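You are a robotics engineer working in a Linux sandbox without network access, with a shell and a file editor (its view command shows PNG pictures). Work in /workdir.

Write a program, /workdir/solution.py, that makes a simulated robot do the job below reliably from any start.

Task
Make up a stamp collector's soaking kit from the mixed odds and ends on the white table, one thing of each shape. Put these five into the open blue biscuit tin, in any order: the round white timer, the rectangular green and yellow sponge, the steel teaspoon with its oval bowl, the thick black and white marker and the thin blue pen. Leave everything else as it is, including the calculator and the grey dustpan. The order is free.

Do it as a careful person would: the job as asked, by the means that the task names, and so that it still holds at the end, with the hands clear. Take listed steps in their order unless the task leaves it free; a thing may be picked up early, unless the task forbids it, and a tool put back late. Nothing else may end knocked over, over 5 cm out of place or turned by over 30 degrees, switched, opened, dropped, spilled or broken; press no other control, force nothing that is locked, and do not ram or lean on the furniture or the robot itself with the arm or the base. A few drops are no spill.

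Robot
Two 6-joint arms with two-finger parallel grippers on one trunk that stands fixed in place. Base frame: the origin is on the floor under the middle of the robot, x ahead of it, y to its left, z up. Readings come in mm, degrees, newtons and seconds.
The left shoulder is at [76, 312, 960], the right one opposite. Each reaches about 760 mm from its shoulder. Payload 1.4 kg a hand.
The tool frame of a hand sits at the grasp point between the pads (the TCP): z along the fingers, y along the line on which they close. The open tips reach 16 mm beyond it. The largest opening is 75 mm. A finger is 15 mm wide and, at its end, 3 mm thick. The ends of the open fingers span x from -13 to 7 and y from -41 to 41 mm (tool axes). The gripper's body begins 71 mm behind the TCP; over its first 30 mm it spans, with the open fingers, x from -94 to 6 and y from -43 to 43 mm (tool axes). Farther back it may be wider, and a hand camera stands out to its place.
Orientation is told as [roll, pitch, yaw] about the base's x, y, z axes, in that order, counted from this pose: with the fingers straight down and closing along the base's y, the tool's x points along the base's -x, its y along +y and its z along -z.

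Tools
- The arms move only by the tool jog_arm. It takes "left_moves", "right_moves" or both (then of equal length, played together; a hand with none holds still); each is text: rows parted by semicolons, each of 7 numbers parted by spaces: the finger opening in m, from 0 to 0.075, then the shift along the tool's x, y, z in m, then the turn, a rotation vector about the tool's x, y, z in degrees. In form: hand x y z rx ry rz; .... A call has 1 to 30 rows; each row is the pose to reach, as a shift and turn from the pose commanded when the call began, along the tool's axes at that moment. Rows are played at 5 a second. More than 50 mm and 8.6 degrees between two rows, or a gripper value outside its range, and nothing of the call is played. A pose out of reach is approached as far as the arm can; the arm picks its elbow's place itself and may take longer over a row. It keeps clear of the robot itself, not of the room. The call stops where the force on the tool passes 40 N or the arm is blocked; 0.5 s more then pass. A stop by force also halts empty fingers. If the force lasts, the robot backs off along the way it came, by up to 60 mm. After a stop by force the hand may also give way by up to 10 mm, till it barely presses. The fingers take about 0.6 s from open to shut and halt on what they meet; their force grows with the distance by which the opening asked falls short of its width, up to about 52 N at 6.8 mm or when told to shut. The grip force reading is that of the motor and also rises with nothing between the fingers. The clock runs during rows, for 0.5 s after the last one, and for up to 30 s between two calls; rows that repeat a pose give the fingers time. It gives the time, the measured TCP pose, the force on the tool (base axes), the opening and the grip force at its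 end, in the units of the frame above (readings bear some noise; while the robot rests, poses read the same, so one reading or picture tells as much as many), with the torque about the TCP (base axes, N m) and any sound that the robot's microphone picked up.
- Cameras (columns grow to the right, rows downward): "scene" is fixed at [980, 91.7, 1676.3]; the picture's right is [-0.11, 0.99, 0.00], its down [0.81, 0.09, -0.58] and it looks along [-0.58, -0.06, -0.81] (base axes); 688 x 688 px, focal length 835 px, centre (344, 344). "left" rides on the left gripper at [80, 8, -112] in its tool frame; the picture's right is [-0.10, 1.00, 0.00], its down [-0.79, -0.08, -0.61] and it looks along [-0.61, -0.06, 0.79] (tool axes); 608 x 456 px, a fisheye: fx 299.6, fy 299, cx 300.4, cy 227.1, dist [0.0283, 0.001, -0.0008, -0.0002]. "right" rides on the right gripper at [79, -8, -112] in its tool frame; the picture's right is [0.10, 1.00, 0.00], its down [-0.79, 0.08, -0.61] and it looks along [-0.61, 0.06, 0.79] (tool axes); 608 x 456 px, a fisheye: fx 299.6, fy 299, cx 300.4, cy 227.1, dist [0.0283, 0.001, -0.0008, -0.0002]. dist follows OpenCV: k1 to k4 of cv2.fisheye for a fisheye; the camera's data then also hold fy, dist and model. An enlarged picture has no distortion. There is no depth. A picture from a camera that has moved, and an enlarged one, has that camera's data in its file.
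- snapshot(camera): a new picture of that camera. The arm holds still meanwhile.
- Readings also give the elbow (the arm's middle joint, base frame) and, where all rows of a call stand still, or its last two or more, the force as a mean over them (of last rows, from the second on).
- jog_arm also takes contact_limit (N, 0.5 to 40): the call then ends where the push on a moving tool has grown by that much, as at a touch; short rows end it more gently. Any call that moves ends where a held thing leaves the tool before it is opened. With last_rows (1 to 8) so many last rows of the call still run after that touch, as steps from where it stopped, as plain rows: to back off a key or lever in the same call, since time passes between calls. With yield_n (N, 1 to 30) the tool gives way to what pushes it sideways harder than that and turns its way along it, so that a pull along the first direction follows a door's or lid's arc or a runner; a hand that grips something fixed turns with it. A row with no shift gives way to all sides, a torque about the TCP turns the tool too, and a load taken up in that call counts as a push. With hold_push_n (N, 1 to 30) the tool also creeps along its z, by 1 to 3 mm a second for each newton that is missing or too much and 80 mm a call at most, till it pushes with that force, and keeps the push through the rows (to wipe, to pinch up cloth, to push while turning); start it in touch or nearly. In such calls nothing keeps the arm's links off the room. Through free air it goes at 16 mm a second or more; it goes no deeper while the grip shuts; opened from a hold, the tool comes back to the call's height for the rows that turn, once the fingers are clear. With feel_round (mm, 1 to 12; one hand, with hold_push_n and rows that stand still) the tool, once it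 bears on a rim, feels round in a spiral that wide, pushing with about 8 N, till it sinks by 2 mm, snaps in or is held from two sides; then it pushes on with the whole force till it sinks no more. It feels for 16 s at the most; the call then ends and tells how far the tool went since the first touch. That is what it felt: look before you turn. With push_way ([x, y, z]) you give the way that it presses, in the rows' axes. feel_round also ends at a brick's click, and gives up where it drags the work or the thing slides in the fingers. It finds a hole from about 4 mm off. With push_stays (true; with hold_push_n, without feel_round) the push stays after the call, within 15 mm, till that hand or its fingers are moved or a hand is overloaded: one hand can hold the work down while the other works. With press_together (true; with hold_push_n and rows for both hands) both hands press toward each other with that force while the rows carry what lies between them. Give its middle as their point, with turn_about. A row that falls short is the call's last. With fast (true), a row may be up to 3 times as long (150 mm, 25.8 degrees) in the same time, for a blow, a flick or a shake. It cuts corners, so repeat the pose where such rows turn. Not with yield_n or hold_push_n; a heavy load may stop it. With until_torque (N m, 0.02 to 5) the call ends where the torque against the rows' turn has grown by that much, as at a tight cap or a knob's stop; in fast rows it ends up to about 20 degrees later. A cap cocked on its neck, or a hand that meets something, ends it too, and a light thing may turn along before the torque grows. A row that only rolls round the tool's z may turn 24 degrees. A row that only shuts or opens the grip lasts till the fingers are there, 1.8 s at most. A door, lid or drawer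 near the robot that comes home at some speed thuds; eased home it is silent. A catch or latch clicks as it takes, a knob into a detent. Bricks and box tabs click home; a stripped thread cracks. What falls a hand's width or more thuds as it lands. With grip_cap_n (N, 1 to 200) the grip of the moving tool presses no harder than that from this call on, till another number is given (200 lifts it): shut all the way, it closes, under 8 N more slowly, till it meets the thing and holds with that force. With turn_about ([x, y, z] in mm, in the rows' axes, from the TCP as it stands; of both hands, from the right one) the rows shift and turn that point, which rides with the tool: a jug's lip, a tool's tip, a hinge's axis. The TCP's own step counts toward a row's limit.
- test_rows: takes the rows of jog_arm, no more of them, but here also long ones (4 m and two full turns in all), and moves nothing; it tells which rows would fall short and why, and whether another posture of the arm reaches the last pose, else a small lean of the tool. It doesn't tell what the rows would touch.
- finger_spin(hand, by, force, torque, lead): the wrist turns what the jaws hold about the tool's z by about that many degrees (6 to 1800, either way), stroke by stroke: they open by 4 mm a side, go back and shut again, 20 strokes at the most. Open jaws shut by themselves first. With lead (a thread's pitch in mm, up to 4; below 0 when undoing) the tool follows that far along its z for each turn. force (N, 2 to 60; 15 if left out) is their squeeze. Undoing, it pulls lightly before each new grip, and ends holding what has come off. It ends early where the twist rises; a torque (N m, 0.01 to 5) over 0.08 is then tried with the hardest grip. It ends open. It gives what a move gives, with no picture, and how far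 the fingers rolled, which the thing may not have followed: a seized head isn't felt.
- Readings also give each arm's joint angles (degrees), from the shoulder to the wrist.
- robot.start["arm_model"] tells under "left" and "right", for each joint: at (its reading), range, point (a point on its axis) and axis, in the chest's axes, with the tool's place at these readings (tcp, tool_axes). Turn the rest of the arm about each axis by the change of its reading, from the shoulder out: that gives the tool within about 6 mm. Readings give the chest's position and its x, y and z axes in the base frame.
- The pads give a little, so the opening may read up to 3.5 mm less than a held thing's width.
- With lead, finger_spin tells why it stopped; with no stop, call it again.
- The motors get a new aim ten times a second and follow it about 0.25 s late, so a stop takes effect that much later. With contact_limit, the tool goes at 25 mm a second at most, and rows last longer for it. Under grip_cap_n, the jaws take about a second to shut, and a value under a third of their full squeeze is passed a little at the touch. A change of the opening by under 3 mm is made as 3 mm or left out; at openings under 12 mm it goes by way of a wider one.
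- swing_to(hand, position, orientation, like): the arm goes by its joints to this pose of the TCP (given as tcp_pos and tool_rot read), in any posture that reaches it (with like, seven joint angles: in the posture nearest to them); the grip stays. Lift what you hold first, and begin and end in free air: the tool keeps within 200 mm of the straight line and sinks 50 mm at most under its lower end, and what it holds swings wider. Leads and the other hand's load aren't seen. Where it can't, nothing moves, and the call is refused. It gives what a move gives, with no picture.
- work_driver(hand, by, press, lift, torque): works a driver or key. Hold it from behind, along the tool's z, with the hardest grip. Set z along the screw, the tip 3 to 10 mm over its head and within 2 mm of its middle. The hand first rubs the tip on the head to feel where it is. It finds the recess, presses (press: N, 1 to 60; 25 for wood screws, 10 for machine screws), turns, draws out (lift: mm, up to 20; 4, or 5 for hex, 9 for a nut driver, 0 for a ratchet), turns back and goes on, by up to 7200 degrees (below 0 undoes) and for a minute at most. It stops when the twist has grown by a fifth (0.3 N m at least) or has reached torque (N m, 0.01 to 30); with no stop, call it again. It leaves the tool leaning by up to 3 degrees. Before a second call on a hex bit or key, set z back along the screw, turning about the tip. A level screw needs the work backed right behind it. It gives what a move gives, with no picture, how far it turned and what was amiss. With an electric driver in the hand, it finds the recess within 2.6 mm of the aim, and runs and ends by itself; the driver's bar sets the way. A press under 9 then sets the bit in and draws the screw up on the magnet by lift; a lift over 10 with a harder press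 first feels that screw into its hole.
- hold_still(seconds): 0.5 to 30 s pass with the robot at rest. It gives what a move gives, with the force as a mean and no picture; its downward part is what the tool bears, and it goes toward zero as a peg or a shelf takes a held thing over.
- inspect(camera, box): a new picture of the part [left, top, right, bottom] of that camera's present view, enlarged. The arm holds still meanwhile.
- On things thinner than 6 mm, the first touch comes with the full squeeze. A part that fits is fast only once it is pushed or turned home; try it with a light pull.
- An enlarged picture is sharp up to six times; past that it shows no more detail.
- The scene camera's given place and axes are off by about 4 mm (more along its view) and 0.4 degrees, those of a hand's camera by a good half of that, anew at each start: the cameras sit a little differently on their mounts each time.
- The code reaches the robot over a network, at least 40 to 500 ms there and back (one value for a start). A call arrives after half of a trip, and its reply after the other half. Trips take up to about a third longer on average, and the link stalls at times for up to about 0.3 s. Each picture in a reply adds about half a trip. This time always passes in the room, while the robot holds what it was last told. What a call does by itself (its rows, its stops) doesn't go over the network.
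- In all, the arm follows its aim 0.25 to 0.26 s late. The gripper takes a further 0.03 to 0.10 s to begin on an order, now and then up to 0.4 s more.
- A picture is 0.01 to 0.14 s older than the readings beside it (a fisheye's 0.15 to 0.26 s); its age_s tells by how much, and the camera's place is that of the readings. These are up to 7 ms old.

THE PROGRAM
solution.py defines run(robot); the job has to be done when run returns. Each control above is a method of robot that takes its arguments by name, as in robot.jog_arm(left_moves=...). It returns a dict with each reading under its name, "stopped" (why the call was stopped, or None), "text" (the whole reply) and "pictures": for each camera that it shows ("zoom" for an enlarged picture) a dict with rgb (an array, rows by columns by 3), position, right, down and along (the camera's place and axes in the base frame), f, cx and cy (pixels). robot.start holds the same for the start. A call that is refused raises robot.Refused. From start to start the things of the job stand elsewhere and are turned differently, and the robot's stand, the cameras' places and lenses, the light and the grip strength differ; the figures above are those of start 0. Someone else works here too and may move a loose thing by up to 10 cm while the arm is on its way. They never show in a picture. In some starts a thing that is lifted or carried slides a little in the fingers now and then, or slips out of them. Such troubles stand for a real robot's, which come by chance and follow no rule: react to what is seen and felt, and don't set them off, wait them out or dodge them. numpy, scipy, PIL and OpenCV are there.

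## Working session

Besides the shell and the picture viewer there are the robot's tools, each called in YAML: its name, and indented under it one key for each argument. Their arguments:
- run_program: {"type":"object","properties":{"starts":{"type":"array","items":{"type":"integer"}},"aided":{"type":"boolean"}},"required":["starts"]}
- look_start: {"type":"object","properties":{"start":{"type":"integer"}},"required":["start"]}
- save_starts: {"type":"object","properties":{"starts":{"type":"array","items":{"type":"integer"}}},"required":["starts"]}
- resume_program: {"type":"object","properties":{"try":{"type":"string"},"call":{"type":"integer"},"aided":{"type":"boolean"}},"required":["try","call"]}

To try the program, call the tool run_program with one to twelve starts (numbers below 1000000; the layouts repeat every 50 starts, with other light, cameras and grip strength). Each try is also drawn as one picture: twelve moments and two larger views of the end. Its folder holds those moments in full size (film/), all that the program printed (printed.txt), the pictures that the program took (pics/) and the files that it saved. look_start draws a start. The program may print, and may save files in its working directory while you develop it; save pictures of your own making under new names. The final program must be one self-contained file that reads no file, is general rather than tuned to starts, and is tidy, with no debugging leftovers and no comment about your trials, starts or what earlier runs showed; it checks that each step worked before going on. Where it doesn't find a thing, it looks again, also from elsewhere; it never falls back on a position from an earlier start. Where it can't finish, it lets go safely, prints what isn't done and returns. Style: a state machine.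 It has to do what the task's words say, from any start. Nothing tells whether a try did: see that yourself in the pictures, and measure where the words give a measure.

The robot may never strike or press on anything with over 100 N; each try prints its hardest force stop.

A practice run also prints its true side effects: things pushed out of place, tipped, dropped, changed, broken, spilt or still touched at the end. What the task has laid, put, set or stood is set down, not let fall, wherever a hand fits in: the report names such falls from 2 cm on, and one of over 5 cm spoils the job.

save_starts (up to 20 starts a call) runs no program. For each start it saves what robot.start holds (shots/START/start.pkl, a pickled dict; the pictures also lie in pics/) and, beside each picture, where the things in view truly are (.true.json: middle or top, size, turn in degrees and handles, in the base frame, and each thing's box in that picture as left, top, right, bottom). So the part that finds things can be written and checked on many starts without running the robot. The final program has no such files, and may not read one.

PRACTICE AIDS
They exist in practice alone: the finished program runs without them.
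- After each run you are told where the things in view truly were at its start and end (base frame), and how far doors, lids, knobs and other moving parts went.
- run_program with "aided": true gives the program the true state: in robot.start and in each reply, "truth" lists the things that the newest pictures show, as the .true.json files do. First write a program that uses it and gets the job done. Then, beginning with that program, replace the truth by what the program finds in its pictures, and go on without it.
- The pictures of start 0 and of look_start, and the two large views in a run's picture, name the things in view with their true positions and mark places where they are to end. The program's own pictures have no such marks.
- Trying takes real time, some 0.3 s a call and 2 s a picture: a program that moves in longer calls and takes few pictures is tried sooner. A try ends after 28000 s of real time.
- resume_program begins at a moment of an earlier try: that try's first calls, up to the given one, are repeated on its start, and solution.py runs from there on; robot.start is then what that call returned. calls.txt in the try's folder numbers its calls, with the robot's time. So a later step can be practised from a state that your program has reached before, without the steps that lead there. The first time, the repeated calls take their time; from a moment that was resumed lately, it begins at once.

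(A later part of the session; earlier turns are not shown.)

```bash
cd /workdir && cat src/f_plan.py
```

```text
# ---------------------------------------------------------------- planning grips and places

# width, opening: of the thing where it is gripped, and of the fingers around it. force: the squeeze in N.
# offsets: grip points along its length. height: of the grip point. tips: how high the fingertips stay.
# bank: how far the hand may lean along its closing line. spot: its place in the tin, outward and leftward.
Handling = namedtuple("Handling", "width opening force offsets height tips bank spot")
HANDLING = {
    PEN: Handling(10, 34, 28, (-12, 0, 12), 5, 0, 16, (0, -54)),
    SPOON: Handling(5, 34, 30, (-2,), 8, 0, 12, (0, -48)),
    SPONGE: Handling(62, 75, 14, (-26, 0, 26), 16, 3, 12, (-32, 10)),
    MARKER: Handling(17, 38, 28, (-15, 0, 15), 8.5, 0, 32, (0, -46)),
    TIMER: Handling(62, 75, 28, (0,), 15, 6, 4, (50, 8)),
}
PITCHES = (4, 10, 16, 22, 28, 34, 40, 46)
GOOD_ENOUGH = 9.0

# tool: the hand's pose. held: the thing's pose in tool axes once it is gripped.
Grip = namedtuple("Grip", "cost side tool held")
# at: the thing's pose when it is let go. fall: how far it is then above where it comes to rest.
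Place = namedtuple("Place", "cost tool at fall")


def solid_pieces(shape):
    """Convex pieces of a thing that a hand or a carried thing could meet."""
    if shape is TIN:
        ring = lathe((TIN_RADIUS + 1, 85))
        return [np.array(pair) for pair in zip(ring, np.roll(ring, 1, axis=0))]
    if shape is PAN:
        wall = wire(np.array([(-153, 121, 3), (10, 121, 45), (61, 121, 45)]), 20.0)
        walls = [wall[i:i + 2] * (1, side, 1) for side in (-1, 1) for i in range(len(wall) - 1)]
        return walls + [mirrored((49, 121, 46), (62, 121, 46)), PAN.parts[1].points]
    if shape is FUNNEL:
        return [lathe((66, 145))]
    if shape is PEN:
        return [rod(5, (-71, 2), (-58, 5), (71, 5))]
    return [part.points for part in shape.parts]


def underside(shape):
    """Points all over the bottom of a thing."""
    length, width, _ = shape.size
    if not shape.period:
        return lathe((width / 2, 0), (width / 3, 0), (width / 6, 0))[::3]
    if shape is SPOON:
        return np.vstack([grid(np.linspace(-70, 20, 12), (-3, 3), (0,)), lathe((14, 2), stretch=1.62, at=46)[::4]])
    return grid(np.linspace(-length / 2, length / 2, 14), np.linspace(-width / 2, width / 2, 2 + width // 12), (0,))


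class Relief:
    """The height of everything known around a point."""

    def __init__(self, world, centre, without=(), reach=280.0, cell=1.0):
        self.corner, self.cell = np.asarray(centre[:2]) - reach, cell
        self.grown = {0: np.zeros((int(2 * reach / cell),) * 2, np.float32)}
        pieces = [apply(at, piece) for shape, at in world.at.items() if shape not in without for piece in solid_pieces(shape)]
        for piece in sorted(pieces, key=lambda piece: piece[:, 2].max()):
            cv2.fillConvexPoly(self.grown[0], cv2.convexHull(self.cells(piece)[:, ::-1].copy()), piece[:, 2].max())

    def cells(self, points):
        return np.round((points[..., :2] - self.corner) / self.cell).astype(np.int32)

    def heights(self, points, margin):
        """The height of the highest thing within a margin of each point."""
        if margin not in self.grown:
            width = 2 * round(margin / self.cell) + 1
            self.grown[margin] = cv2.dilate(self.grown[0], cv2.getStructuringElement(cv2.MORPH_ELLIPSE, (width, width)))
        cells = np.clip(self.cells(points), 0, len(self.grown[0]) - 1)
        return self.grown[margin][cells[..., 0], cells[..., 1]]

    def lift(self, points, margin):
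        """How far each cloud of points has to rise to pass over everything with a margin."""
        return (self.heights(points, margin) - points[..., 2]).max(-1)


def reach_cost(slack_left):
    return np.where(slack_left < 0, np.inf, 4 * ramp(slack_left, 26, 0) ** 2)


def held_pose(shape, flip, pitch, offset):
    """Where a thing lies in a hand that grips it at a pitch, facing along it or (flipped) against it."""
    handling = HANDLING[shape]
    rotation = turn("ZY", np.stack(np.broadcast_arrays(flip, -np.asarray(pitch)), -1)) @ FINGERS_DOWN
    position = np.multiply.outer(offset, (1.0, 0, 0)) - rotation @ PAD
    position[..., 2] = handling.tips - (rotation @ fingertips(0).T)[..., 2, :].min(-1)
    return inverse(pose(rotation, position))


def grips(world, side, shape):
    """The ways in which a hand can grip a thing, the best first."""
    handling, at = HANDLING[shape], world.at[shape]
    banks = np.arange(-handling.bank, handling.bank + 1, 4)
    spins = (yaw_of(at),) if shape.period else bearing(side, at[:3, 3]) + np.arange(-80, 100, 10)
    spin, flip, pitch, offset, bank = grid(spins, (0, 180), PITCHES, handling.offsets, banks).T
    held = held_pose(shape, flip, pitch, offset)
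    axis = shifted(np.eye(4), handling.height * UP)
    base = np.maximum(world.floor(at[:3, 3]), at[2, 3] - 3)
    leaning = flat_pose(*at[:2, 3], base, spin) @ axis @ pose(turn("x", bank), np.zeros(3)) @ inverse(axis)
    tool = leaning @ inverse(held)
    rise = base + handling.tips - apply(tool, fingertips(handling.width))[..., 2].min(-1)
    tool = shifted(tool, leaning[:, :3, 2] * (rise / leaning[:, 2, 2])[:, None])

    cost = reach_cost(world.slack(side, tool)) + 3 * (bank / max(handling.bank, 12)) ** 2 + abs(offset) / 40
    cost += ((pitch - 16) / 30) ** 2 + (posture(side, tool)[:, 5] / 110) ** 2
    usable = np.flatnonzero(np.isfinite(cost))
    relief, points = Relief(world, at[:3, 3], without=(shape,)), apply(tool[usable], hand_points(handling.opening))
    for margin, price in ((1, np.inf), (4, 4.0), (7, 1.5), (12, 0.7)):
        cost[usable] += np.where(relief.lift(points, margin) > 1 - margin / 2, price, 0.0)
    return [Grip(cost[i], side, tool[i], held[i]) for i in np.argsort(cost) if np.isfinite(cost[i])]


def best_place(world, side, shape, held, poses, cost, relief):
    """Picks among poses of a held thing on a floor, given with what each costs so far, and lifts it clear."""
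    below = apply(poses, underside(shape))
    floor = poses[0, 2, 3]
    support = np.maximum(relief.heights(below, 0), floor)
    rest = (support - below[..., 2]).max(-1)
    lift = np.maximum(rest, relief.lift(below, 4))
    uneven = (support < support.max(-1, keepdims=True) - 4).mean(-1)
    cost = cost + rest / 25 + uneven * (30 if shape is TIMER else 2) + 1.2 * (relief.lift(below, 9) > lift + 20)
    tool = shifted(poses, lift[:, None] * UP) @ inverse(held)
    settled = np.median(support, axis=-1) - floor
    cost += reach_cost(np.minimum(world.slack(side, tool), world.slack(side, shifted(tool, (80 - lift[:, None]) * UP)) + 10))
    chosen = np.argsort(cost + (lift - settled) / 8)[:1500]
    poses, tool, cost, lift, settled = (values[chosen] for values in (poses, tool, cost, lift, settled))

    points = apply(tool, hand_points(min(HANDLING[shape].width + 12, FULL_OPENING)))
    extra = np.maximum(np.maximum(relief.lift(points, 5), floor - 2 - points[..., 2].min(-1)), 0)
    fall = lift + extra - settled
    cost += fall / 10 + np.maximum(fall - 12, 0) / 2 + 1.5 * (relief.lift(points, 10) > extra + 10)
    i = np.argmin(np.where(fall < 42, cost, np.inf))
    return Place(cost[i] if fall[i] < 42 else np.inf, shifted(tool[i], extra[i] * UP),
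                 shifted(poses[i], (lift[i] + extra[i]) * UP), fall[i])


def facing(held):
    """The turn about z from a held thing's length to the way that the hand points."""
    return yaw_of(inverse(held) @ pose(FINGERS_DOWN, np.zeros(3)))


def place_in_tin(world, side, shape, held, relief):
    centre = world.at[TIN][:3, 3]
    tin = flat_pose(*centre[:2], TABLE + TIN_FLOOR, bearing(side, centre))
    steps = np.arange(-66, 67, 4)
    x, y, swing = grid(steps, steps, (-40, -24, -12, 0, 12, 24, 40)).T
    poses = flat_pose(x, y, 0.0, swing - facing(held))
    inside = np.linalg.norm(apply(poses, underside(shape))[..., :2], axis=-1).max(-1) < TIN_RADIUS - 4
    spot = HANDLING[shape].spot
    cost = np.hypot(x - spot[0], y - spot[1]) / (8 if shape.period else 30) + abs(swing) / (16 if shape.period else 60)
    return best_place(world, side, shape, held, tin @ poses[inside], cost[inside], relief)


def place_for_relay(world, side, shape, held, relief):
    """A place on the bare table from which the right hand can take a thing on to the tin."""
    centre = world.at[TIN][:3, 3]
    x, y, heading = grid(np.arange(320, 600, 12), np.arange(-320, 120, 14), np.arange(-180, 180, 12)).T
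    poses = flat_pose(x, y, TABLE, heading)
    bare = cv2.distanceTransform(np.pad(world.bare[1:-1, 1:-1], 1).astype(np.uint8), cv2.DIST_L2, 3) * MAP_CELL
    cells = np.round((apply(poses, underside(shape)[::3])[..., :2] - WORK_AREA[0]) / MAP_CELL).astype(int)
    room = bare[np.clip(cells[..., 0], 0, len(bare) - 1), np.clip(cells[..., 1], 0, bare.shape[1] - 1)].min(-1)
    poses, room = poses[room > 10], room[room > 10]
    if not len(poses):
        return Place(np.inf, None, None, 0.0)
    pitch = np.clip((np.linalg.norm(centre[:2] - SHOULDERS["right"][:2]) - 440) / 4.5, 16, 42)
    onward = []
    for flip in (0, 180):
        tool = poses @ inverse(held_pose(shape, flip, pitch, 0.0))
        crowded = relief.lift(apply(tool, hand_points(FULL_OPENING)[::4]), 14) > 0
        onward.append(reach_cost(world.slack("right", tool) - 10) + (posture("right", tool)[:, 5] / 70) ** 2 + 6 * crowded)
    cost = np.min(onward, axis=0) + 5 * ramp(room, 50, 10) ** 2 + (posture(side, poses @ inverse(held))[:, 5] / 110) ** 2
    return best_place(world, side, shape, held, poses, cost, relief)


def plan_place(world, side, shape, held, to_tin):
    relief = Relief(world, world.at[TIN][:3, 3], without=(shape,), reach=280.0 if to_tin else 460.0, cell=1.0 if to_tin else 2.0)
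    return (place_in_tin if to_tin else place_for_relay)(world, side, shape, held, relief)


def plan_move(world, shape, sides, relay_allowed):
    """The grip to use next, and whether it takes the thing to the tin or only to a relay place."""
    options = {side: grips(world, side, shape) for side in sides}
    best, best_cost, tried = None, np.inf, set()
    for grip in options.get("right", ()):
        kind = tuple(np.round(grip.held[[0, 0, 2], [2, 3, 3]], 2)) if shape.period else abs(round(grip.held[0, 2], 2))
        if kind not in tried and grip.cost < best_cost:
            tried.add(kind)
            cost = grip.cost + plan_place(world, "right", shape, grip.held, True).cost
            if cost < best_cost:
                best, best_cost = (grip, True), cost
    if relay_allowed and (best is None or best[0].cost > 4 or best_cost > 2 * GOOD_ENOUGH):
        for grip in sorted((grip for side in sides for grip in options[side][:4]), key=lambda grip: grip.cost):
            if (best is None or grip.cost + 2 < best[0].cost) and plan_place(world, grip.side, shape, grip.held, False).cost < GOOD_ENOUGH:
                return grip, False
    return best
```

```bash
cd /workdir && cat src/g_arm.py src/h_job.py
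```

```text
# ---------------------------------------------------------------- moving an arm

PARKED = {"left": np.array([40.0, 300, 230, 10, 0, 0]), "right": np.array([-40.0, 300, 230, 10, 0, 0])}
ROWS_PER_CALL = 24
HELD_SPREAD = np.array([2.0, 8, 2, 6, 1, 6])


class Trouble(Exception):
    """A step didn't work."""


class Arm:
    """One arm with its gripper and camera. Moves are counted from where it is read to be, so its lag cancels."""

    def __init__(self, robot, side, world):
        self.robot, self.side, self.world = robot, side, world
        self.opening = FULL_OPENING
        self.load, self.held = None, None  # the thing in the hand, and its pose in tool axes
        self.parked = side == "left"
        self.note(robot.start)
        view = View(robot.start["pictures"][side])
        mount = inverse(self.reading) @ view.camera
        self.mount = shifted(mount, -finger_offset(view.seen_from(mount), self.gap))

    def note(self, reply):
        self.reading = pose(turn("xyz", reply[f"{self.side}_tool_rot"]) @ FINGERS_DOWN, reply[f"{self.side}_tcp_pos"])
        self.gap = reply[f"{self.side}_finger_gap"]

    @property
    def tool(self):
        return self.world.corrected(self.side, self.reading)

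    def points(self):
        """Points on the hand and on what it holds, in tool axes."""
        hand = hand_points(max(self.gap, self.opening))
        return np.vstack([hand, apply(self.held, underside(self.load))]) if self.load else hand

    # -- seeing

    def look(self, wanted=(), picture=None):
        """Updates the world and the pose of the held thing by the hand's camera. Gives the things that it has seen."""
        picture = picture or self.robot.snapshot(camera=self.side)["pictures"][self.side]
        view = View(picture).seen_from(self.mount)
        for part in hand_bodies(self.gap):
            view.block(part)
        if self.load:
            self.find_load(view)
            view.block(body(self.load, self.held))
        return self.world.observe(Shot(self.side, view, self.reading, self.mount), wanted)

    def find_load(self, view):
        guesses = [nudged(self.held, np.r_[np.zeros(3), slide * self.held[:3, 0]]) for slide in (0, -10, 10)]
        best = max((fit(view, self.load, guess, HELD_SPREAD) for guess in guesses), key=lambda s: s.match)
        if best.match > 0.8 * self.load.sure and best.shown > 0.2:
            self.held = best.pose

    # -- moving

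    def play(self, path, **options):
        """Plays a chain of readings that begins with the present one."""
        self.parked = False
        for first in range(0, len(path) - 1, ROWS_PER_CALL):
            steps = inverse(path[first]) @ path[first + 1:first + 1 + ROWS_PER_CALL]
            rows = np.c_[np.full(len(steps), self.opening / 1000), steps[:, :3, 3] / 1000,
                         Rotation.from_matrix(steps[:, :3, :3]).as_rotvec(degrees=True)]
            text = ";".join(" ".join(f"{value:.5f}" for value in row) for row in rows)
            reply = self.robot.jog_arm(**{f"{self.side}_moves": text}, **options)
            self.note(reply)
            if reply["stopped"]:
                raise Trouble(f"the {self.side} arm was stopped: {reply['stopped']}")

    def follow(self, postures, step):
        """Goes through postures in rows of about a step's length, drawing in those that are out of reach."""
        for _ in range(3):
            postures[:, 1] -= np.clip(3 - slack(self.side, tool_in(self.side, postures)), 0, 15) * (postures[:, 1] > 350)
        postures = np.vstack([posture(self.side, self.reading), postures])
        tools = tool_in(self.side, postures)
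        turns = np.degrees(Rotation.from_matrix((inverse(tools[:-1]) @ tools[1:])[:, :3, :3]).magnitude())
        turns = np.maximum(turns, abs(np.diff(postures[:, [0, 3, 4, 5]], axis=0)).max(1))
        lengths = np.linalg.norm(np.diff(tools[:, :3, 3], axis=0), axis=1)
        run = np.r_[0, np.cumsum(np.maximum(lengths / step, turns / 6.5) + 1e-6)]
        rows = np.linspace(0, run[-1], int(run[-1]) + 2)
        self.play(tool_in(self.side, np.stack([np.interp(rows, run, column) for column in postures.T], 1)))
        self.world.loosen(self.side, ERROR_PER_MOVE * min(1.0, np.sqrt(lengths.sum() / 80)))

    def posture_for(self, tool):
        return posture(self.side, self.world.as_read(self.side, tool))

    def glide(self, tool, step=20.0):
        self.follow(self.posture_for(tool)[None], step)

    def rise(self, height):
        """Straight up until the TCP is at a height."""
        goal = shifted(self.tool, (height - self.tool[2, 3]) * UP)
        for _ in range(4):
            if self.tool[2, 3] < height - 6:
                self.glide(goal)

    def travel(self, goal):
        """Goes to a pose, over all that lies between."""
        relief = Relief(self.world, (self.tool[:3, 3] + goal[:3, 3]) / 2, reach=600.0, cell=3.0)
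        postures = np.linspace(posture(self.side, self.reading), self.posture_for(goal), 25)
        points = apply(self.world.corrected(self.side, tool_in(self.side, postures)), self.points())
        lifts = np.maximum(np.maximum(relief.heights(points, 18), TABLE) + 22 - points[..., 2], 0).max(-1)
        lifts = np.max([np.pad(lifts, 2)[i:i + len(lifts)] for i in range(5)], axis=0)
        self.rise(self.tool[2, 3] + lifts[0])
        postures[:, 2] += lifts
        postures[0] = posture(self.side, self.reading)
        self.follow(postures[1:], 28.0 if self.load else 38.0)
        for _ in range(3):
            miss = twist_between(self.tool, goal)
            if np.linalg.norm(miss[3:]) > 9 or np.linalg.norm(miss[:3]) > 3:
                self.glide(goal)

    def hover_over(self, tool, clearance):
        """The pose above another from which the hand can come straight down to it."""
        relief = Relief(self.world, tool[:3, 3], reach=300.0, cell=2.0)
        points = apply(tool, self.points())
        lift = (np.maximum(relief.heights(points, 22), TABLE) - points[..., 2]).max()
        return shifted(tool, (max(lift, 0.0) + clearance) * UP)

    def lower(self, goal, overrun):
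        """Comes down to a pose in steps, and by overrun beyond it, until it touches. Gives its height above the pose."""
        moving, missing = False, 0.0
        for _ in range(24):
            before = self.tool[2, 3] - goal[2, 3]
            if before < 1.0 - overrun:
                break
            step = min(max(before / 2.5, 4.0), 16.0, max(before + overrun, 2.0))
            self.glide(shifted(goal, (before - step) * UP), 10.0)
            gained = before - (self.tool[2, 3] - goal[2, 3])
            missing = missing + step - gained if gained < 0.5 * step else 0.0
            moving = moving or not missing
            if missing > (5.0 if before < 8 else 12.0) + (0.0 if moving else 18.0):
                break
        return self.tool[2, 3] - goal[2, 3]

    def set_fingers(self, opening, **options):
        self.opening = opening
        self.play(np.array([self.reading] * 3), **options)

    def park(self):
        if not self.parked:
            self.travel(self.world.corrected(self.side, tool_in(self.side, PARKED[self.side])))
            self.parked = True
# ---------------------------------------------------------------- the job

MOST_FAILURES = 6


class State(Enum):
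    SURVEY = auto()
    CHOOSE = auto()
    SEARCH = auto()
    APPROACH = auto()
    GRIP = auto()
    CARRY = auto()
    SET_DOWN = auto()
    RECOVER = auto()
    INSPECT = auto()
    FINISH = auto()
    DONE = auto()


class Job:
    """The state machine. Each state is the method of its name, which gives the next state."""

    def __init__(self, robot):
        self.robot, self.world = robot, World()
        self.arms = {side: Arm(robot, side, self.world) for side in SHOULDERS}
        self.failures, self.relays, self.inspections = Counter(), Counter(), 0
        self.thing = self.arm = self.chosen_grip = self.place = None
        self.to_tin = True

    def run(self):
        state = State.SURVEY
        while state is not State.DONE:
            try:
                state = getattr(self, state.name.lower())()
            except (Trouble, self.robot.Refused) as trouble:
                print(f"{state.name.lower()}, {self.thing.name}: {trouble}")
                self.failures[self.thing] += 1
                state = State.RECOVER if sum(self.failures.values()) < 4 * MOST_FAILURES else State.DONE

    # -- helpers

    def unknown(self):
        return [shape for shape in SHAPES if shape not in self.world.at and all(arm.load is not shape for arm in self.arms.values())]

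    def take_arm(self, side):
        for other in self.arms.values():
            if other.side != side:
                other.park()
        self.arm = self.arms[side]

    def scene_look(self, wanted):
        return self.world.observe(scene_shot(self.robot.snapshot(camera="scene")["pictures"]["scene"]), wanted)

    def check_load(self):
        width = HANDLING[self.thing].width
        if not max(0.6 * width - 3, 0.8) < self.arm.gap < 1.1 * width + 6:
            raise Trouble(f"the fingers stand at {self.arm.gap:.0f} mm, so they don't hold it")

    # -- states

    def survey(self):
        pictures = self.robot.start["pictures"]
        self.world.observe(scene_shot(pictures["scene"]), [shape for shape in SHAPES if shape is not SPOON])
        for side in ("right", "left"):
            self.arms[side].look(self.unknown(), pictures[side])
        return State.CHOOSE

    def choose(self):
        pending = [thing for thing in KIT if not self.world.packed(thing) and self.failures[thing] < MOST_FAILURES]
        if not pending:
            return State.INSPECT
        self.thing = min(pending, key=lambda thing: self.failures[thing] // 3)
        if self.thing not in self.world.at or TIN not in self.world.at:
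            return State.SEARCH
        move = plan_move(self.world, self.thing, tuple(self.arms), self.relays[self.thing] <= self.failures[self.thing])
        if move is None:
            raise Trouble("no way to grip it and to lay it down")
        self.chosen_grip, self.to_tin = move
        self.take_arm(self.chosen_grip.side)
        return State.APPROACH

    def search(self):
        needed = (TIN, self.thing)
        for side, azimuth, distance in (("right", 30, 330), ("right", 0, 330), ("right", 50, 400), ("left", -20, 380), ("left", -50, 400)):
            self.take_arm(side)
            self.arm.travel(tool_in(side, np.array([azimuth, distance, 170, 5, 0, 0.0])))
            self.arm.look(self.unknown())
            if all(shape in self.world.at for shape in needed):
                return State.CHOOSE
            self.scene_look(self.unknown())
            if all(shape in self.world.at for shape in needed):
                return State.CHOOSE
        raise Trouble("not found")

    def approach(self):
        arm, thing = self.arm, self.thing
        for _ in range(4):
            hover = arm.hover_over(self.chosen_grip.tool, 26.0)
            arm.travel(hover)
            if thing not in arm.look([thing]):
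                del self.world.at[thing]
                raise Trouble("not where it was")
            alike = [grip for grip in grips(self.world, arm.side, thing) if np.allclose(grip.held, self.chosen_grip.held)]
            if not alike:
                return State.CHOOSE
            before = self.chosen_grip
            self.chosen_grip = min(alike, key=lambda grip: grip.cost + np.linalg.norm(twist_between(grip.tool, before.tool)[:3]) / 8)
            if self.chosen_grip.cost > before.cost + 4:
                return State.CHOOSE
            miss = twist_between(arm.tool, self.chosen_grip.tool)
            if np.linalg.norm(miss[3:5]) < 22 and np.linalg.norm(miss[:3]) < 8:
                return State.GRIP
        raise Trouble("the hand doesn't settle over it")

    def grip(self):
        arm, thing, handling = self.arm, self.thing, HANDLING[self.thing]
        height = arm.tool[2, 3]
        arm.opening = handling.opening
        left_over = arm.lower(self.chosen_grip.tool, 0.0 if handling.tips else 4.0)
        if left_over > 9:
            raise Trouble(f"the hand stopped {left_over:.0f} mm short")
        arm.set_fingers(0.0, grip_cap_n=handling.force)
        self.check_load()
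        arm.load, arm.held = thing, self.chosen_grip.held
        del self.world.at[thing]
        arm.rise(height)
        self.check_load()
        arm.look()
        return State.CARRY

    def carry(self):
        arm = self.arm
        for looks in range(4):
            self.place = plan_place(self.world, arm.side, self.thing, arm.held, self.to_tin)
            if not np.isfinite(self.place.cost):
                raise Trouble("no place for it")
            miss = twist_between(arm.tool, self.place.tool)
            if looks and np.linalg.norm(miss[3:5]) < 25 and np.linalg.norm(miss[:3]) < 15:
                return State.SET_DOWN
            arm.travel(arm.hover_over(self.place.tool, 24.0))
            self.check_load()
            arm.look([TIN] if self.to_tin else ())
        raise Trouble("the hand doesn't settle over its place")

    def set_down(self):
        arm, thing = self.arm, self.thing
        height = arm.tool[2, 3]
        left_over = arm.lower(self.place.tool, 7.0 if self.place.fall < 3 else 0.0)
        self.check_load()
        if left_over > 18:
            raise Trouble(f"it met something {left_over:.0f} mm above its place")
        at = arm.tool @ arm.held
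        arm.set_fingers(min(HANDLING[thing].width + 12, FULL_OPENING))
        arm.load = None
        self.world.put(thing, flat_pose(*at[:2, 3], self.place.at[2, 3] - self.place.fall, yaw_of(at)), JUST_LAID)
        arm.rise(height)
        arm.set_fingers(FULL_OPENING)
        arm.look()
        self.relays[thing] += not self.to_tin
        return State.CHOOSE

    def recover(self):
        arm = self.arm
        if arm:
            arm.load = None
            arm.set_fingers(FULL_OPENING)
            arm.rise(TABLE + 150)
            arm.look([self.thing])
        return State.CHOOSE

    def inspect(self):
        for arm in self.arms.values():
            arm.park()
        self.scene_look(())
        return State.FINISH

    def finish(self):
        missing = [thing.name for thing in KIT if not self.world.packed(thing)]
        print("Not in the tin: " + ", ".join(missing) if missing else "All five things are in the tin.")
        return State.DONE


def run(robot):
    Job(robot).run()
```

```bash
cd /workdir && cat debug.py build.sh lib.py test_plan.py test_world.py
```

```text
# ================= development wrapper (not part of the final program)
import time as _time, traceback as _tb, pickle as _pk
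np.set_printoptions(suppress=True, linewidth=200, precision=1)
_out = None; _job = None; _truth = {}; _n = [0]; _shots = []
def _log(*a): print(*a, file=_out, flush=True)
_NAMES={'biscuit tin':TIN,'kitchen timer':TIMER,'sponge':SPONGE,'marker pen':MARKER,'pen':PEN,'teaspoon':SPOON}
class _Robot:
    def __init__(s, r): s.r = r; s.start = r.start; s.Refused = r.Refused
    def __getattr__(s, name):
        def call(**kw):
            rep = getattr(s.r, name)(**kw); _n[0] += 1
            for t in rep.get('truth') or []:
                if t['name'] in _NAMES and 'centre' in t: _truth[_NAMES[t['name']]] = t
            s.last = rep
            if rep.get('stopped'): _log('   STOP', rep['stopped'], '|', rep['text'][:400].replace('\n',' '))
            elif 'sound' in rep.get('text','') or 'heard' in rep.get('text',''): _log('   SOUND', [l for l in rep['text'].split('\n') if 'sound' in l or 'heard' in l])
            return rep
        return call
def _wrap(cls, name, after=None, before=None):
    f = getattr(cls, name)
    def g(self, *a, **k):
        m = before(self, *a, **k) if before else None
        r = f(self, *a, **k)
        if after: after(self, r, m, *a, **k)
        return r
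    setattr(cls, name, g)
for _s in State:
    if _s is not State.DONE:
        _wrap(Job, _s.name.lower(), before=lambda j, _s=_s: _log(f'[{_n[0]}] {_s.name} {j.thing.name if j.thing else ""}'))
def _desc(side, tool): return 'xyz %s post %s slack %.0f' % (tool[:3,3].round(), posture(side, tool)[3:].round(), _job.world.slack(side, tool))
_wrap(Job, 'choose', after=lambda j, r, m: _log('   grip', j.thing.name, j.chosen_grip.side, 'cost %.1f' % j.chosen_grip.cost, 'tin' if j.to_tin else 'relay', _desc(j.arm.side, j.chosen_grip.tool), 'bank %.0f' % np.degrees(np.arcsin(j.chosen_grip.tool[2,1]))) if r is State.APPROACH else None)
def _after_carry(j, r, m):
    if r is State.SET_DOWN:
        c=j.world.at[TIN][:3,3]; q=apply(inverse(flat_pose(*c[:2],754,bearing('right',c))),j.place.at[None,:3,3])[0]
        _log('   place cost %.1f fall %.0f' % (j.place.cost, j.place.fall), q.round() if j.to_tin else '', _desc(j.arm.side, j.place.tool))
_wrap(Job, 'carry', after=_after_carry)
_steps = []
def _after_lower(a, r, m, goal, over):
    d = twist_between(goal, a.tool)
    _log('   lower', ' '.join(_steps), '-> left %.1f' % r, 'lat(tool)', goal[:3,:3].T @ np.r_[d[3:5],0], 'rot', goal[:3,:3].T @ d[:3], 'F', a.robot.last.get(a.side+'_force'))
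_wrap(Arm, 'lower', after=_after_lower, before=lambda a, *r: _steps.clear())
_wrap(Arm, 'glide', before=lambda a, tool, *r: a.tool[2,3], after=lambda a, r, m, tool, *x: _steps.append('%.0f/%.0f' % (m - a.tool[2,3], m - tool[2,3])))
_wrap(Arm, 'set_fingers', after=lambda a, r, m, o, **k: _log('   fingers', o, '->', a.gap, 'force', a.robot.last.get(a.side+'_finger_force'), 'moved', twist_between(m, a.tool)[3:]), before=lambda a, *r, **k: a.tool)
_fits = []
_fit0 = fit
def fit(view, shape, guess, spread):
    s = _fit0(view, shape, guess, spread); _fits.append((shape, s.match, s.shown)); return s
def _after_load(a, r, m, view):
    _log('   held', twist_between(m, a.held), 'match %.2f shown %.2f' % max(f[1:] for f in _fits), 'gap', a.gap)
_wrap(Arm, 'find_load', before=lambda a, v: (_fits.clear(), a.held.copy())[1], after=_after_load)
def _before_obs(w, shot, wanted=()):
    _fits.clear()
    arm = _job.arms.get(shot.camera) if _job else None
    _shots.append(dict(camera=shot.camera, picture=shot.view.picture, told=shot.told, mount=shot.mount, open=shot.view.open > .5, wanted=[s.name for s in wanted],
        at={k.name: v.copy() for k, v in w.at.items()}, error={k: v.copy() for k, v in w.error.items()}, cov=w.covariance.copy(), bare=w.bare.copy(),
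        load=arm.load.name if arm and arm.load else None, held=arm.held if arm else None, gap=arm.gap if arm else None, truth={k.name: v for k, v in _truth.items()}))
def _after_obs(w, seen, m, shot, wanted=()):
    best = {}
    for s, mt, sh in _fits: best[s] = max(best.get(s, (0, 0)), (mt, sh))
    _log('   look#%d' % (len(_shots)-1), shot.camera, ' '.join(('+' if s in seen else '-') + s.name[:4] + '%.2f/%.1f' % b for s, b in best.items()), 'err', w.error[shot.camera])
    v = w.view_of(shot); im = v.picture['rgb'].copy(); im[v.open < .5] //= 2
    arm = _job.arms.get(shot.camera)
    todo = [(s, at, (0,255,0) if s in seen else (255,0,0)) for s, at in w.at.items()] + ([(arm.load, arm.tool @ arm.held, (255,255,0))] if arm and arm.load else [])
    for s, at, col in todo:
        for o in outlines(s, at, v.eye, 3.0):
            for x, y in np.clip(v.project(o.points), -9, 2000): cv2.circle(im, (int(round(x)), int(round(y))), 0, col, -1)
    cv2.putText(im, str(len(_shots)-1), (4, 20), 0, .7, (255,255,0), 2)
    cv2.imwrite('look%03d.jpg' % (len(_shots)-1), im[..., ::-1], [1, 92])
_wrap(World, 'observe', before=_before_obs, after=_after_obs)
_print = print
def run(robot):
    global _out, _job, print
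    _out = open('out.txt', 'w'); _truth.clear(); _shots.clear(); _n[0] = 0; t0 = _time.process_time()
    def print(*a, **k):
        _print(*a, **k)
        if 'file' not in k: _print('!!', *a, file=_out, flush=True)
    _job = None
    try:
        _job = Job(_Robot(robot)); _job.run()
    except Exception:
        print(_tb.format_exc()[-1200:])
    _log('cpu %.0f s, calls %d' % (_time.process_time() - t0, _n[0]))
    _pk.dump(_shots, open('shots.pkl', 'wb'))
#!/bin/bash
cd /workdir; cat src/[a-z]_*.py > solution.py
[ "$1" = final ] || cat debug.py >> solution.py
python3 -c "import ast;ast.parse(open('solution.py').read())"
import glob,pickle,json,time,sys
for f in sorted(glob.glob('/workdir/src/[a-z]_*.py')): exec(compile(open(f).read(),f,'exec'))
np.set_printoptions(suppress=True,linewidth=200,precision=1)
NAMES={'biscuit tin':TIN,'kitchen timer':TIMER,'sponge':SPONGE,'marker pen':MARKER,'pen':PEN,'teaspoon':SPOON,'dustpan':PAN,'funnel':FUNNEL}
def truth_poses(things):
    T={}
    for t in things:
        s=NAMES.get(t['name'])
        if s is None: continue
        c=t.get('centre',t.get('top'))
        if s is SPONGE:
            k=np.array(t['corners']); e=k[1]-k[0]
            if np.linalg.norm(e)<75: e=k[2]-k[1]
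            T[s]=flat_pose(c[0],c[1],t['top_z']-32,np.degrees(np.arctan2(e[1],e[0])))
        elif s is PAN:
            y=t['yaw']+180; T[s]=flat_pose(c[0]-18*np.cos(np.radians(y)),c[1]-18*np.sin(np.radians(y)),750,y)
        elif s in (TIN,FUNNEL): T[s]=flat_pose(c[0],c[1],750,0)
        else: T[s]=flat_pose(c[0],c[1],{MARKER:c[2]-10,TIMER:c[2]-17}.get(s,t['foot_top_z'][0]),t['yaw'])@pose(np.eye(3),[0,1.2 if s in(MARKER,PEN) else 0,0])
    return T
def start_truth(s):
    th=[]
    for c in ['left','right','scene']: th+=json.load(open(f'/workdir/shots/{s}/pics/000_{c}.true.json'))['things']
    T=truth_poses(th)
    if PAN not in T: T[PAN]=flat_pose(T[MARKER][0,3]-1.2,T[MARKER][1,3],750,0)
    return T
def draw(im,view,shape,at,col=(255,0,0),k=1):
    for part,p,n in outlines(shape,at,view.eye,3.0):
        for u,v in view.project(p): cv2.circle(im,(int(round((u+.5)*k-.5)),int(round((v+.5)*k-.5))),0,col,-1)

def read_pose(reply, side):
    return pose(turn("xyz", reply[f"{side}_tool_rot"]) @ FINGERS_DOWN, reply[f"{side}_tcp_pos"])
def hand_shot0(st,h,pic=None,off=None):
    v=View(pic or st['pictures'][h]);rd=read_pose(st,h);m=inverse(rd)@v.camera;g=st[h+'_finger_gap']
    if off is None: off=finger_offset(v.seen_from(m),g)
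    m=shifted(m,-off);v=v.seen_from(m)
    for b in hand_bodies(g): v.block(b)
    return Shot(h,v,rd,m)
from lib import *
import os
def world0(s):
    f=f'/tmp/w{s}.pkl'
    if not os.path.exists(f):
        st=pickle.load(open(f'shots/{s}/start.pkl','rb'));w=World()
        for sh in (scene_shot(st['pictures']['scene']),hand_shot0(st,'right'),hand_shot0(st,'left')): w.observe(sh,[x for x in SHAPES[:-1] if x not in w.at])
        pickle.dump(({k.name:v for k,v in w.at.items()},w.error,w.bare),open(f,'wb'))
    at,err,bare=pickle.load(open(f,'rb'));w=World();w.at={x:at[x.name] for x in SHAPES if x.name in at};w.error=err;w.bare=bare
    T=start_truth(s);w.at[SPOON]=T[SPOON]
    for x in (PEN,SPOON):
        m=np.zeros(bare.shape,'u1');cv2.fillConvexPoly(m,cv2.convexHull(((body(x,w.at[x])[:,1::-1]-WORK_AREA[0][::-1])/4).astype('i')),1)
        w.bare|=(cv2.dilate(m,np.ones((9,9)))>0)&(cv2.morphologyEx(bare.astype('u1'),cv2.MORPH_CLOSE,np.ones((15,15)))>0)
    return w
if __name__=='__main__':
  for s in map(int,sys.argv[1:]):
    w=world0(s);t0=time.time();c=w.at[TIN][:3,3];tin=flat_pose(*c[:2],754,bearing('right',c))
    o=f'{s:2d} r{np.hypot(c[0]-60,c[1]+300):.0f}'
    im=np.dstack([cv2.resize(w.bare.astype('u1')*90,None,fx=2,fy=2)]*3)
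    def dr(x,col):
        for part in x.parts: cv2.polylines(im,[cv2.convexHull(((apply(w.at[x],part.points)[:,1::-1]-WORK_AREA[0][::-1])/2).astype('i'))],True,col)
    for x in w.at: dr(x,(160,160,160))
    for x,col in zip(KIT,[(255,80,0),(255,255,255),(0,255,0),(0,0,255),(0,255,255)]):
        o+=' | '+x.name[:3]
        for k in range(2):
            m=plan_move(w,x,('left','right'),k==0)
            if m is None: o+=' FAIL';break
            g,tt=m;p=plan_place(w,g.side,x,g.held,tt);ps=posture(g.side,g.tool)
            pitch=np.degrees(np.arcsin(abs(g.held[0,2])));bank=np.degrees(np.arcsin(g.tool[2,1]))
            o+=f' {g.side[0].upper()}{g.cost:.1f} p{pitch:.0f}b{abs(bank):.0f} >{p.cost:.1f}'
            w.at[x]=shifted(p.at,-p.fall*UP);dr(x,col)
            if tt: q=apply(inverse(tin),w.at[x][None,:3,3])[0];o+=' f%.0f(%.0f,%.0f,%.0f)'%(p.fall,*q);break
    print(o,'%.0fs'%(time.time()-t0),flush=True);cv2.putText(im,str(s),(2,12),0,.4,(0,255,0));cv2.imwrite(f'/tmp/plan{s:02d}.png',im[:,40:-40])
from lib import *
ims=[]
for s in map(int,sys.argv[1:]):
    st=pickle.load(open(f'shots/{s}/start.pkl','rb'));T=start_truth(s);w=World();t0=time.time()
    a=w.observe(scene_shot(st['pictures']['scene']),SHAPES);o=f'{s:2d} '+''.join(x.name[0] if x in a else '-' for x in SHAPES)
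    for h in('right','left'):
        a=w.observe(hand_shot0(st,h),[x for x in SHAPES if x not in w.at]);o+=' '+''.join(x.name[0] if x in a else '-' for x in SHAPES)
    o+=' err '+' '.join('%3.0f'%np.linalg.norm(w.at[x][:2,3]-T[x][:2,3]) if x in w.at and x in T else '  -' for x in SHAPES)
    print(o,w.error['right'],w.error['left'],'%.1fs'%(time.time()-t0),flush=True)
    im=np.dstack([w.bare*200]*3).astype('u1')
    for x,p in T.items():
        for u in (body(x,p)[:,:2]-WORK_AREA[0])/MAP_CELL: cv2.circle(im,(int(u[1]),int(u[0])),0,(255,0,0))
    cv2.putText(im,str(s),(2,12),0,.4,(0,255,0));cv2.imwrite(f'/tmp/bare{s:02d}.png',im[...,::-1])
```

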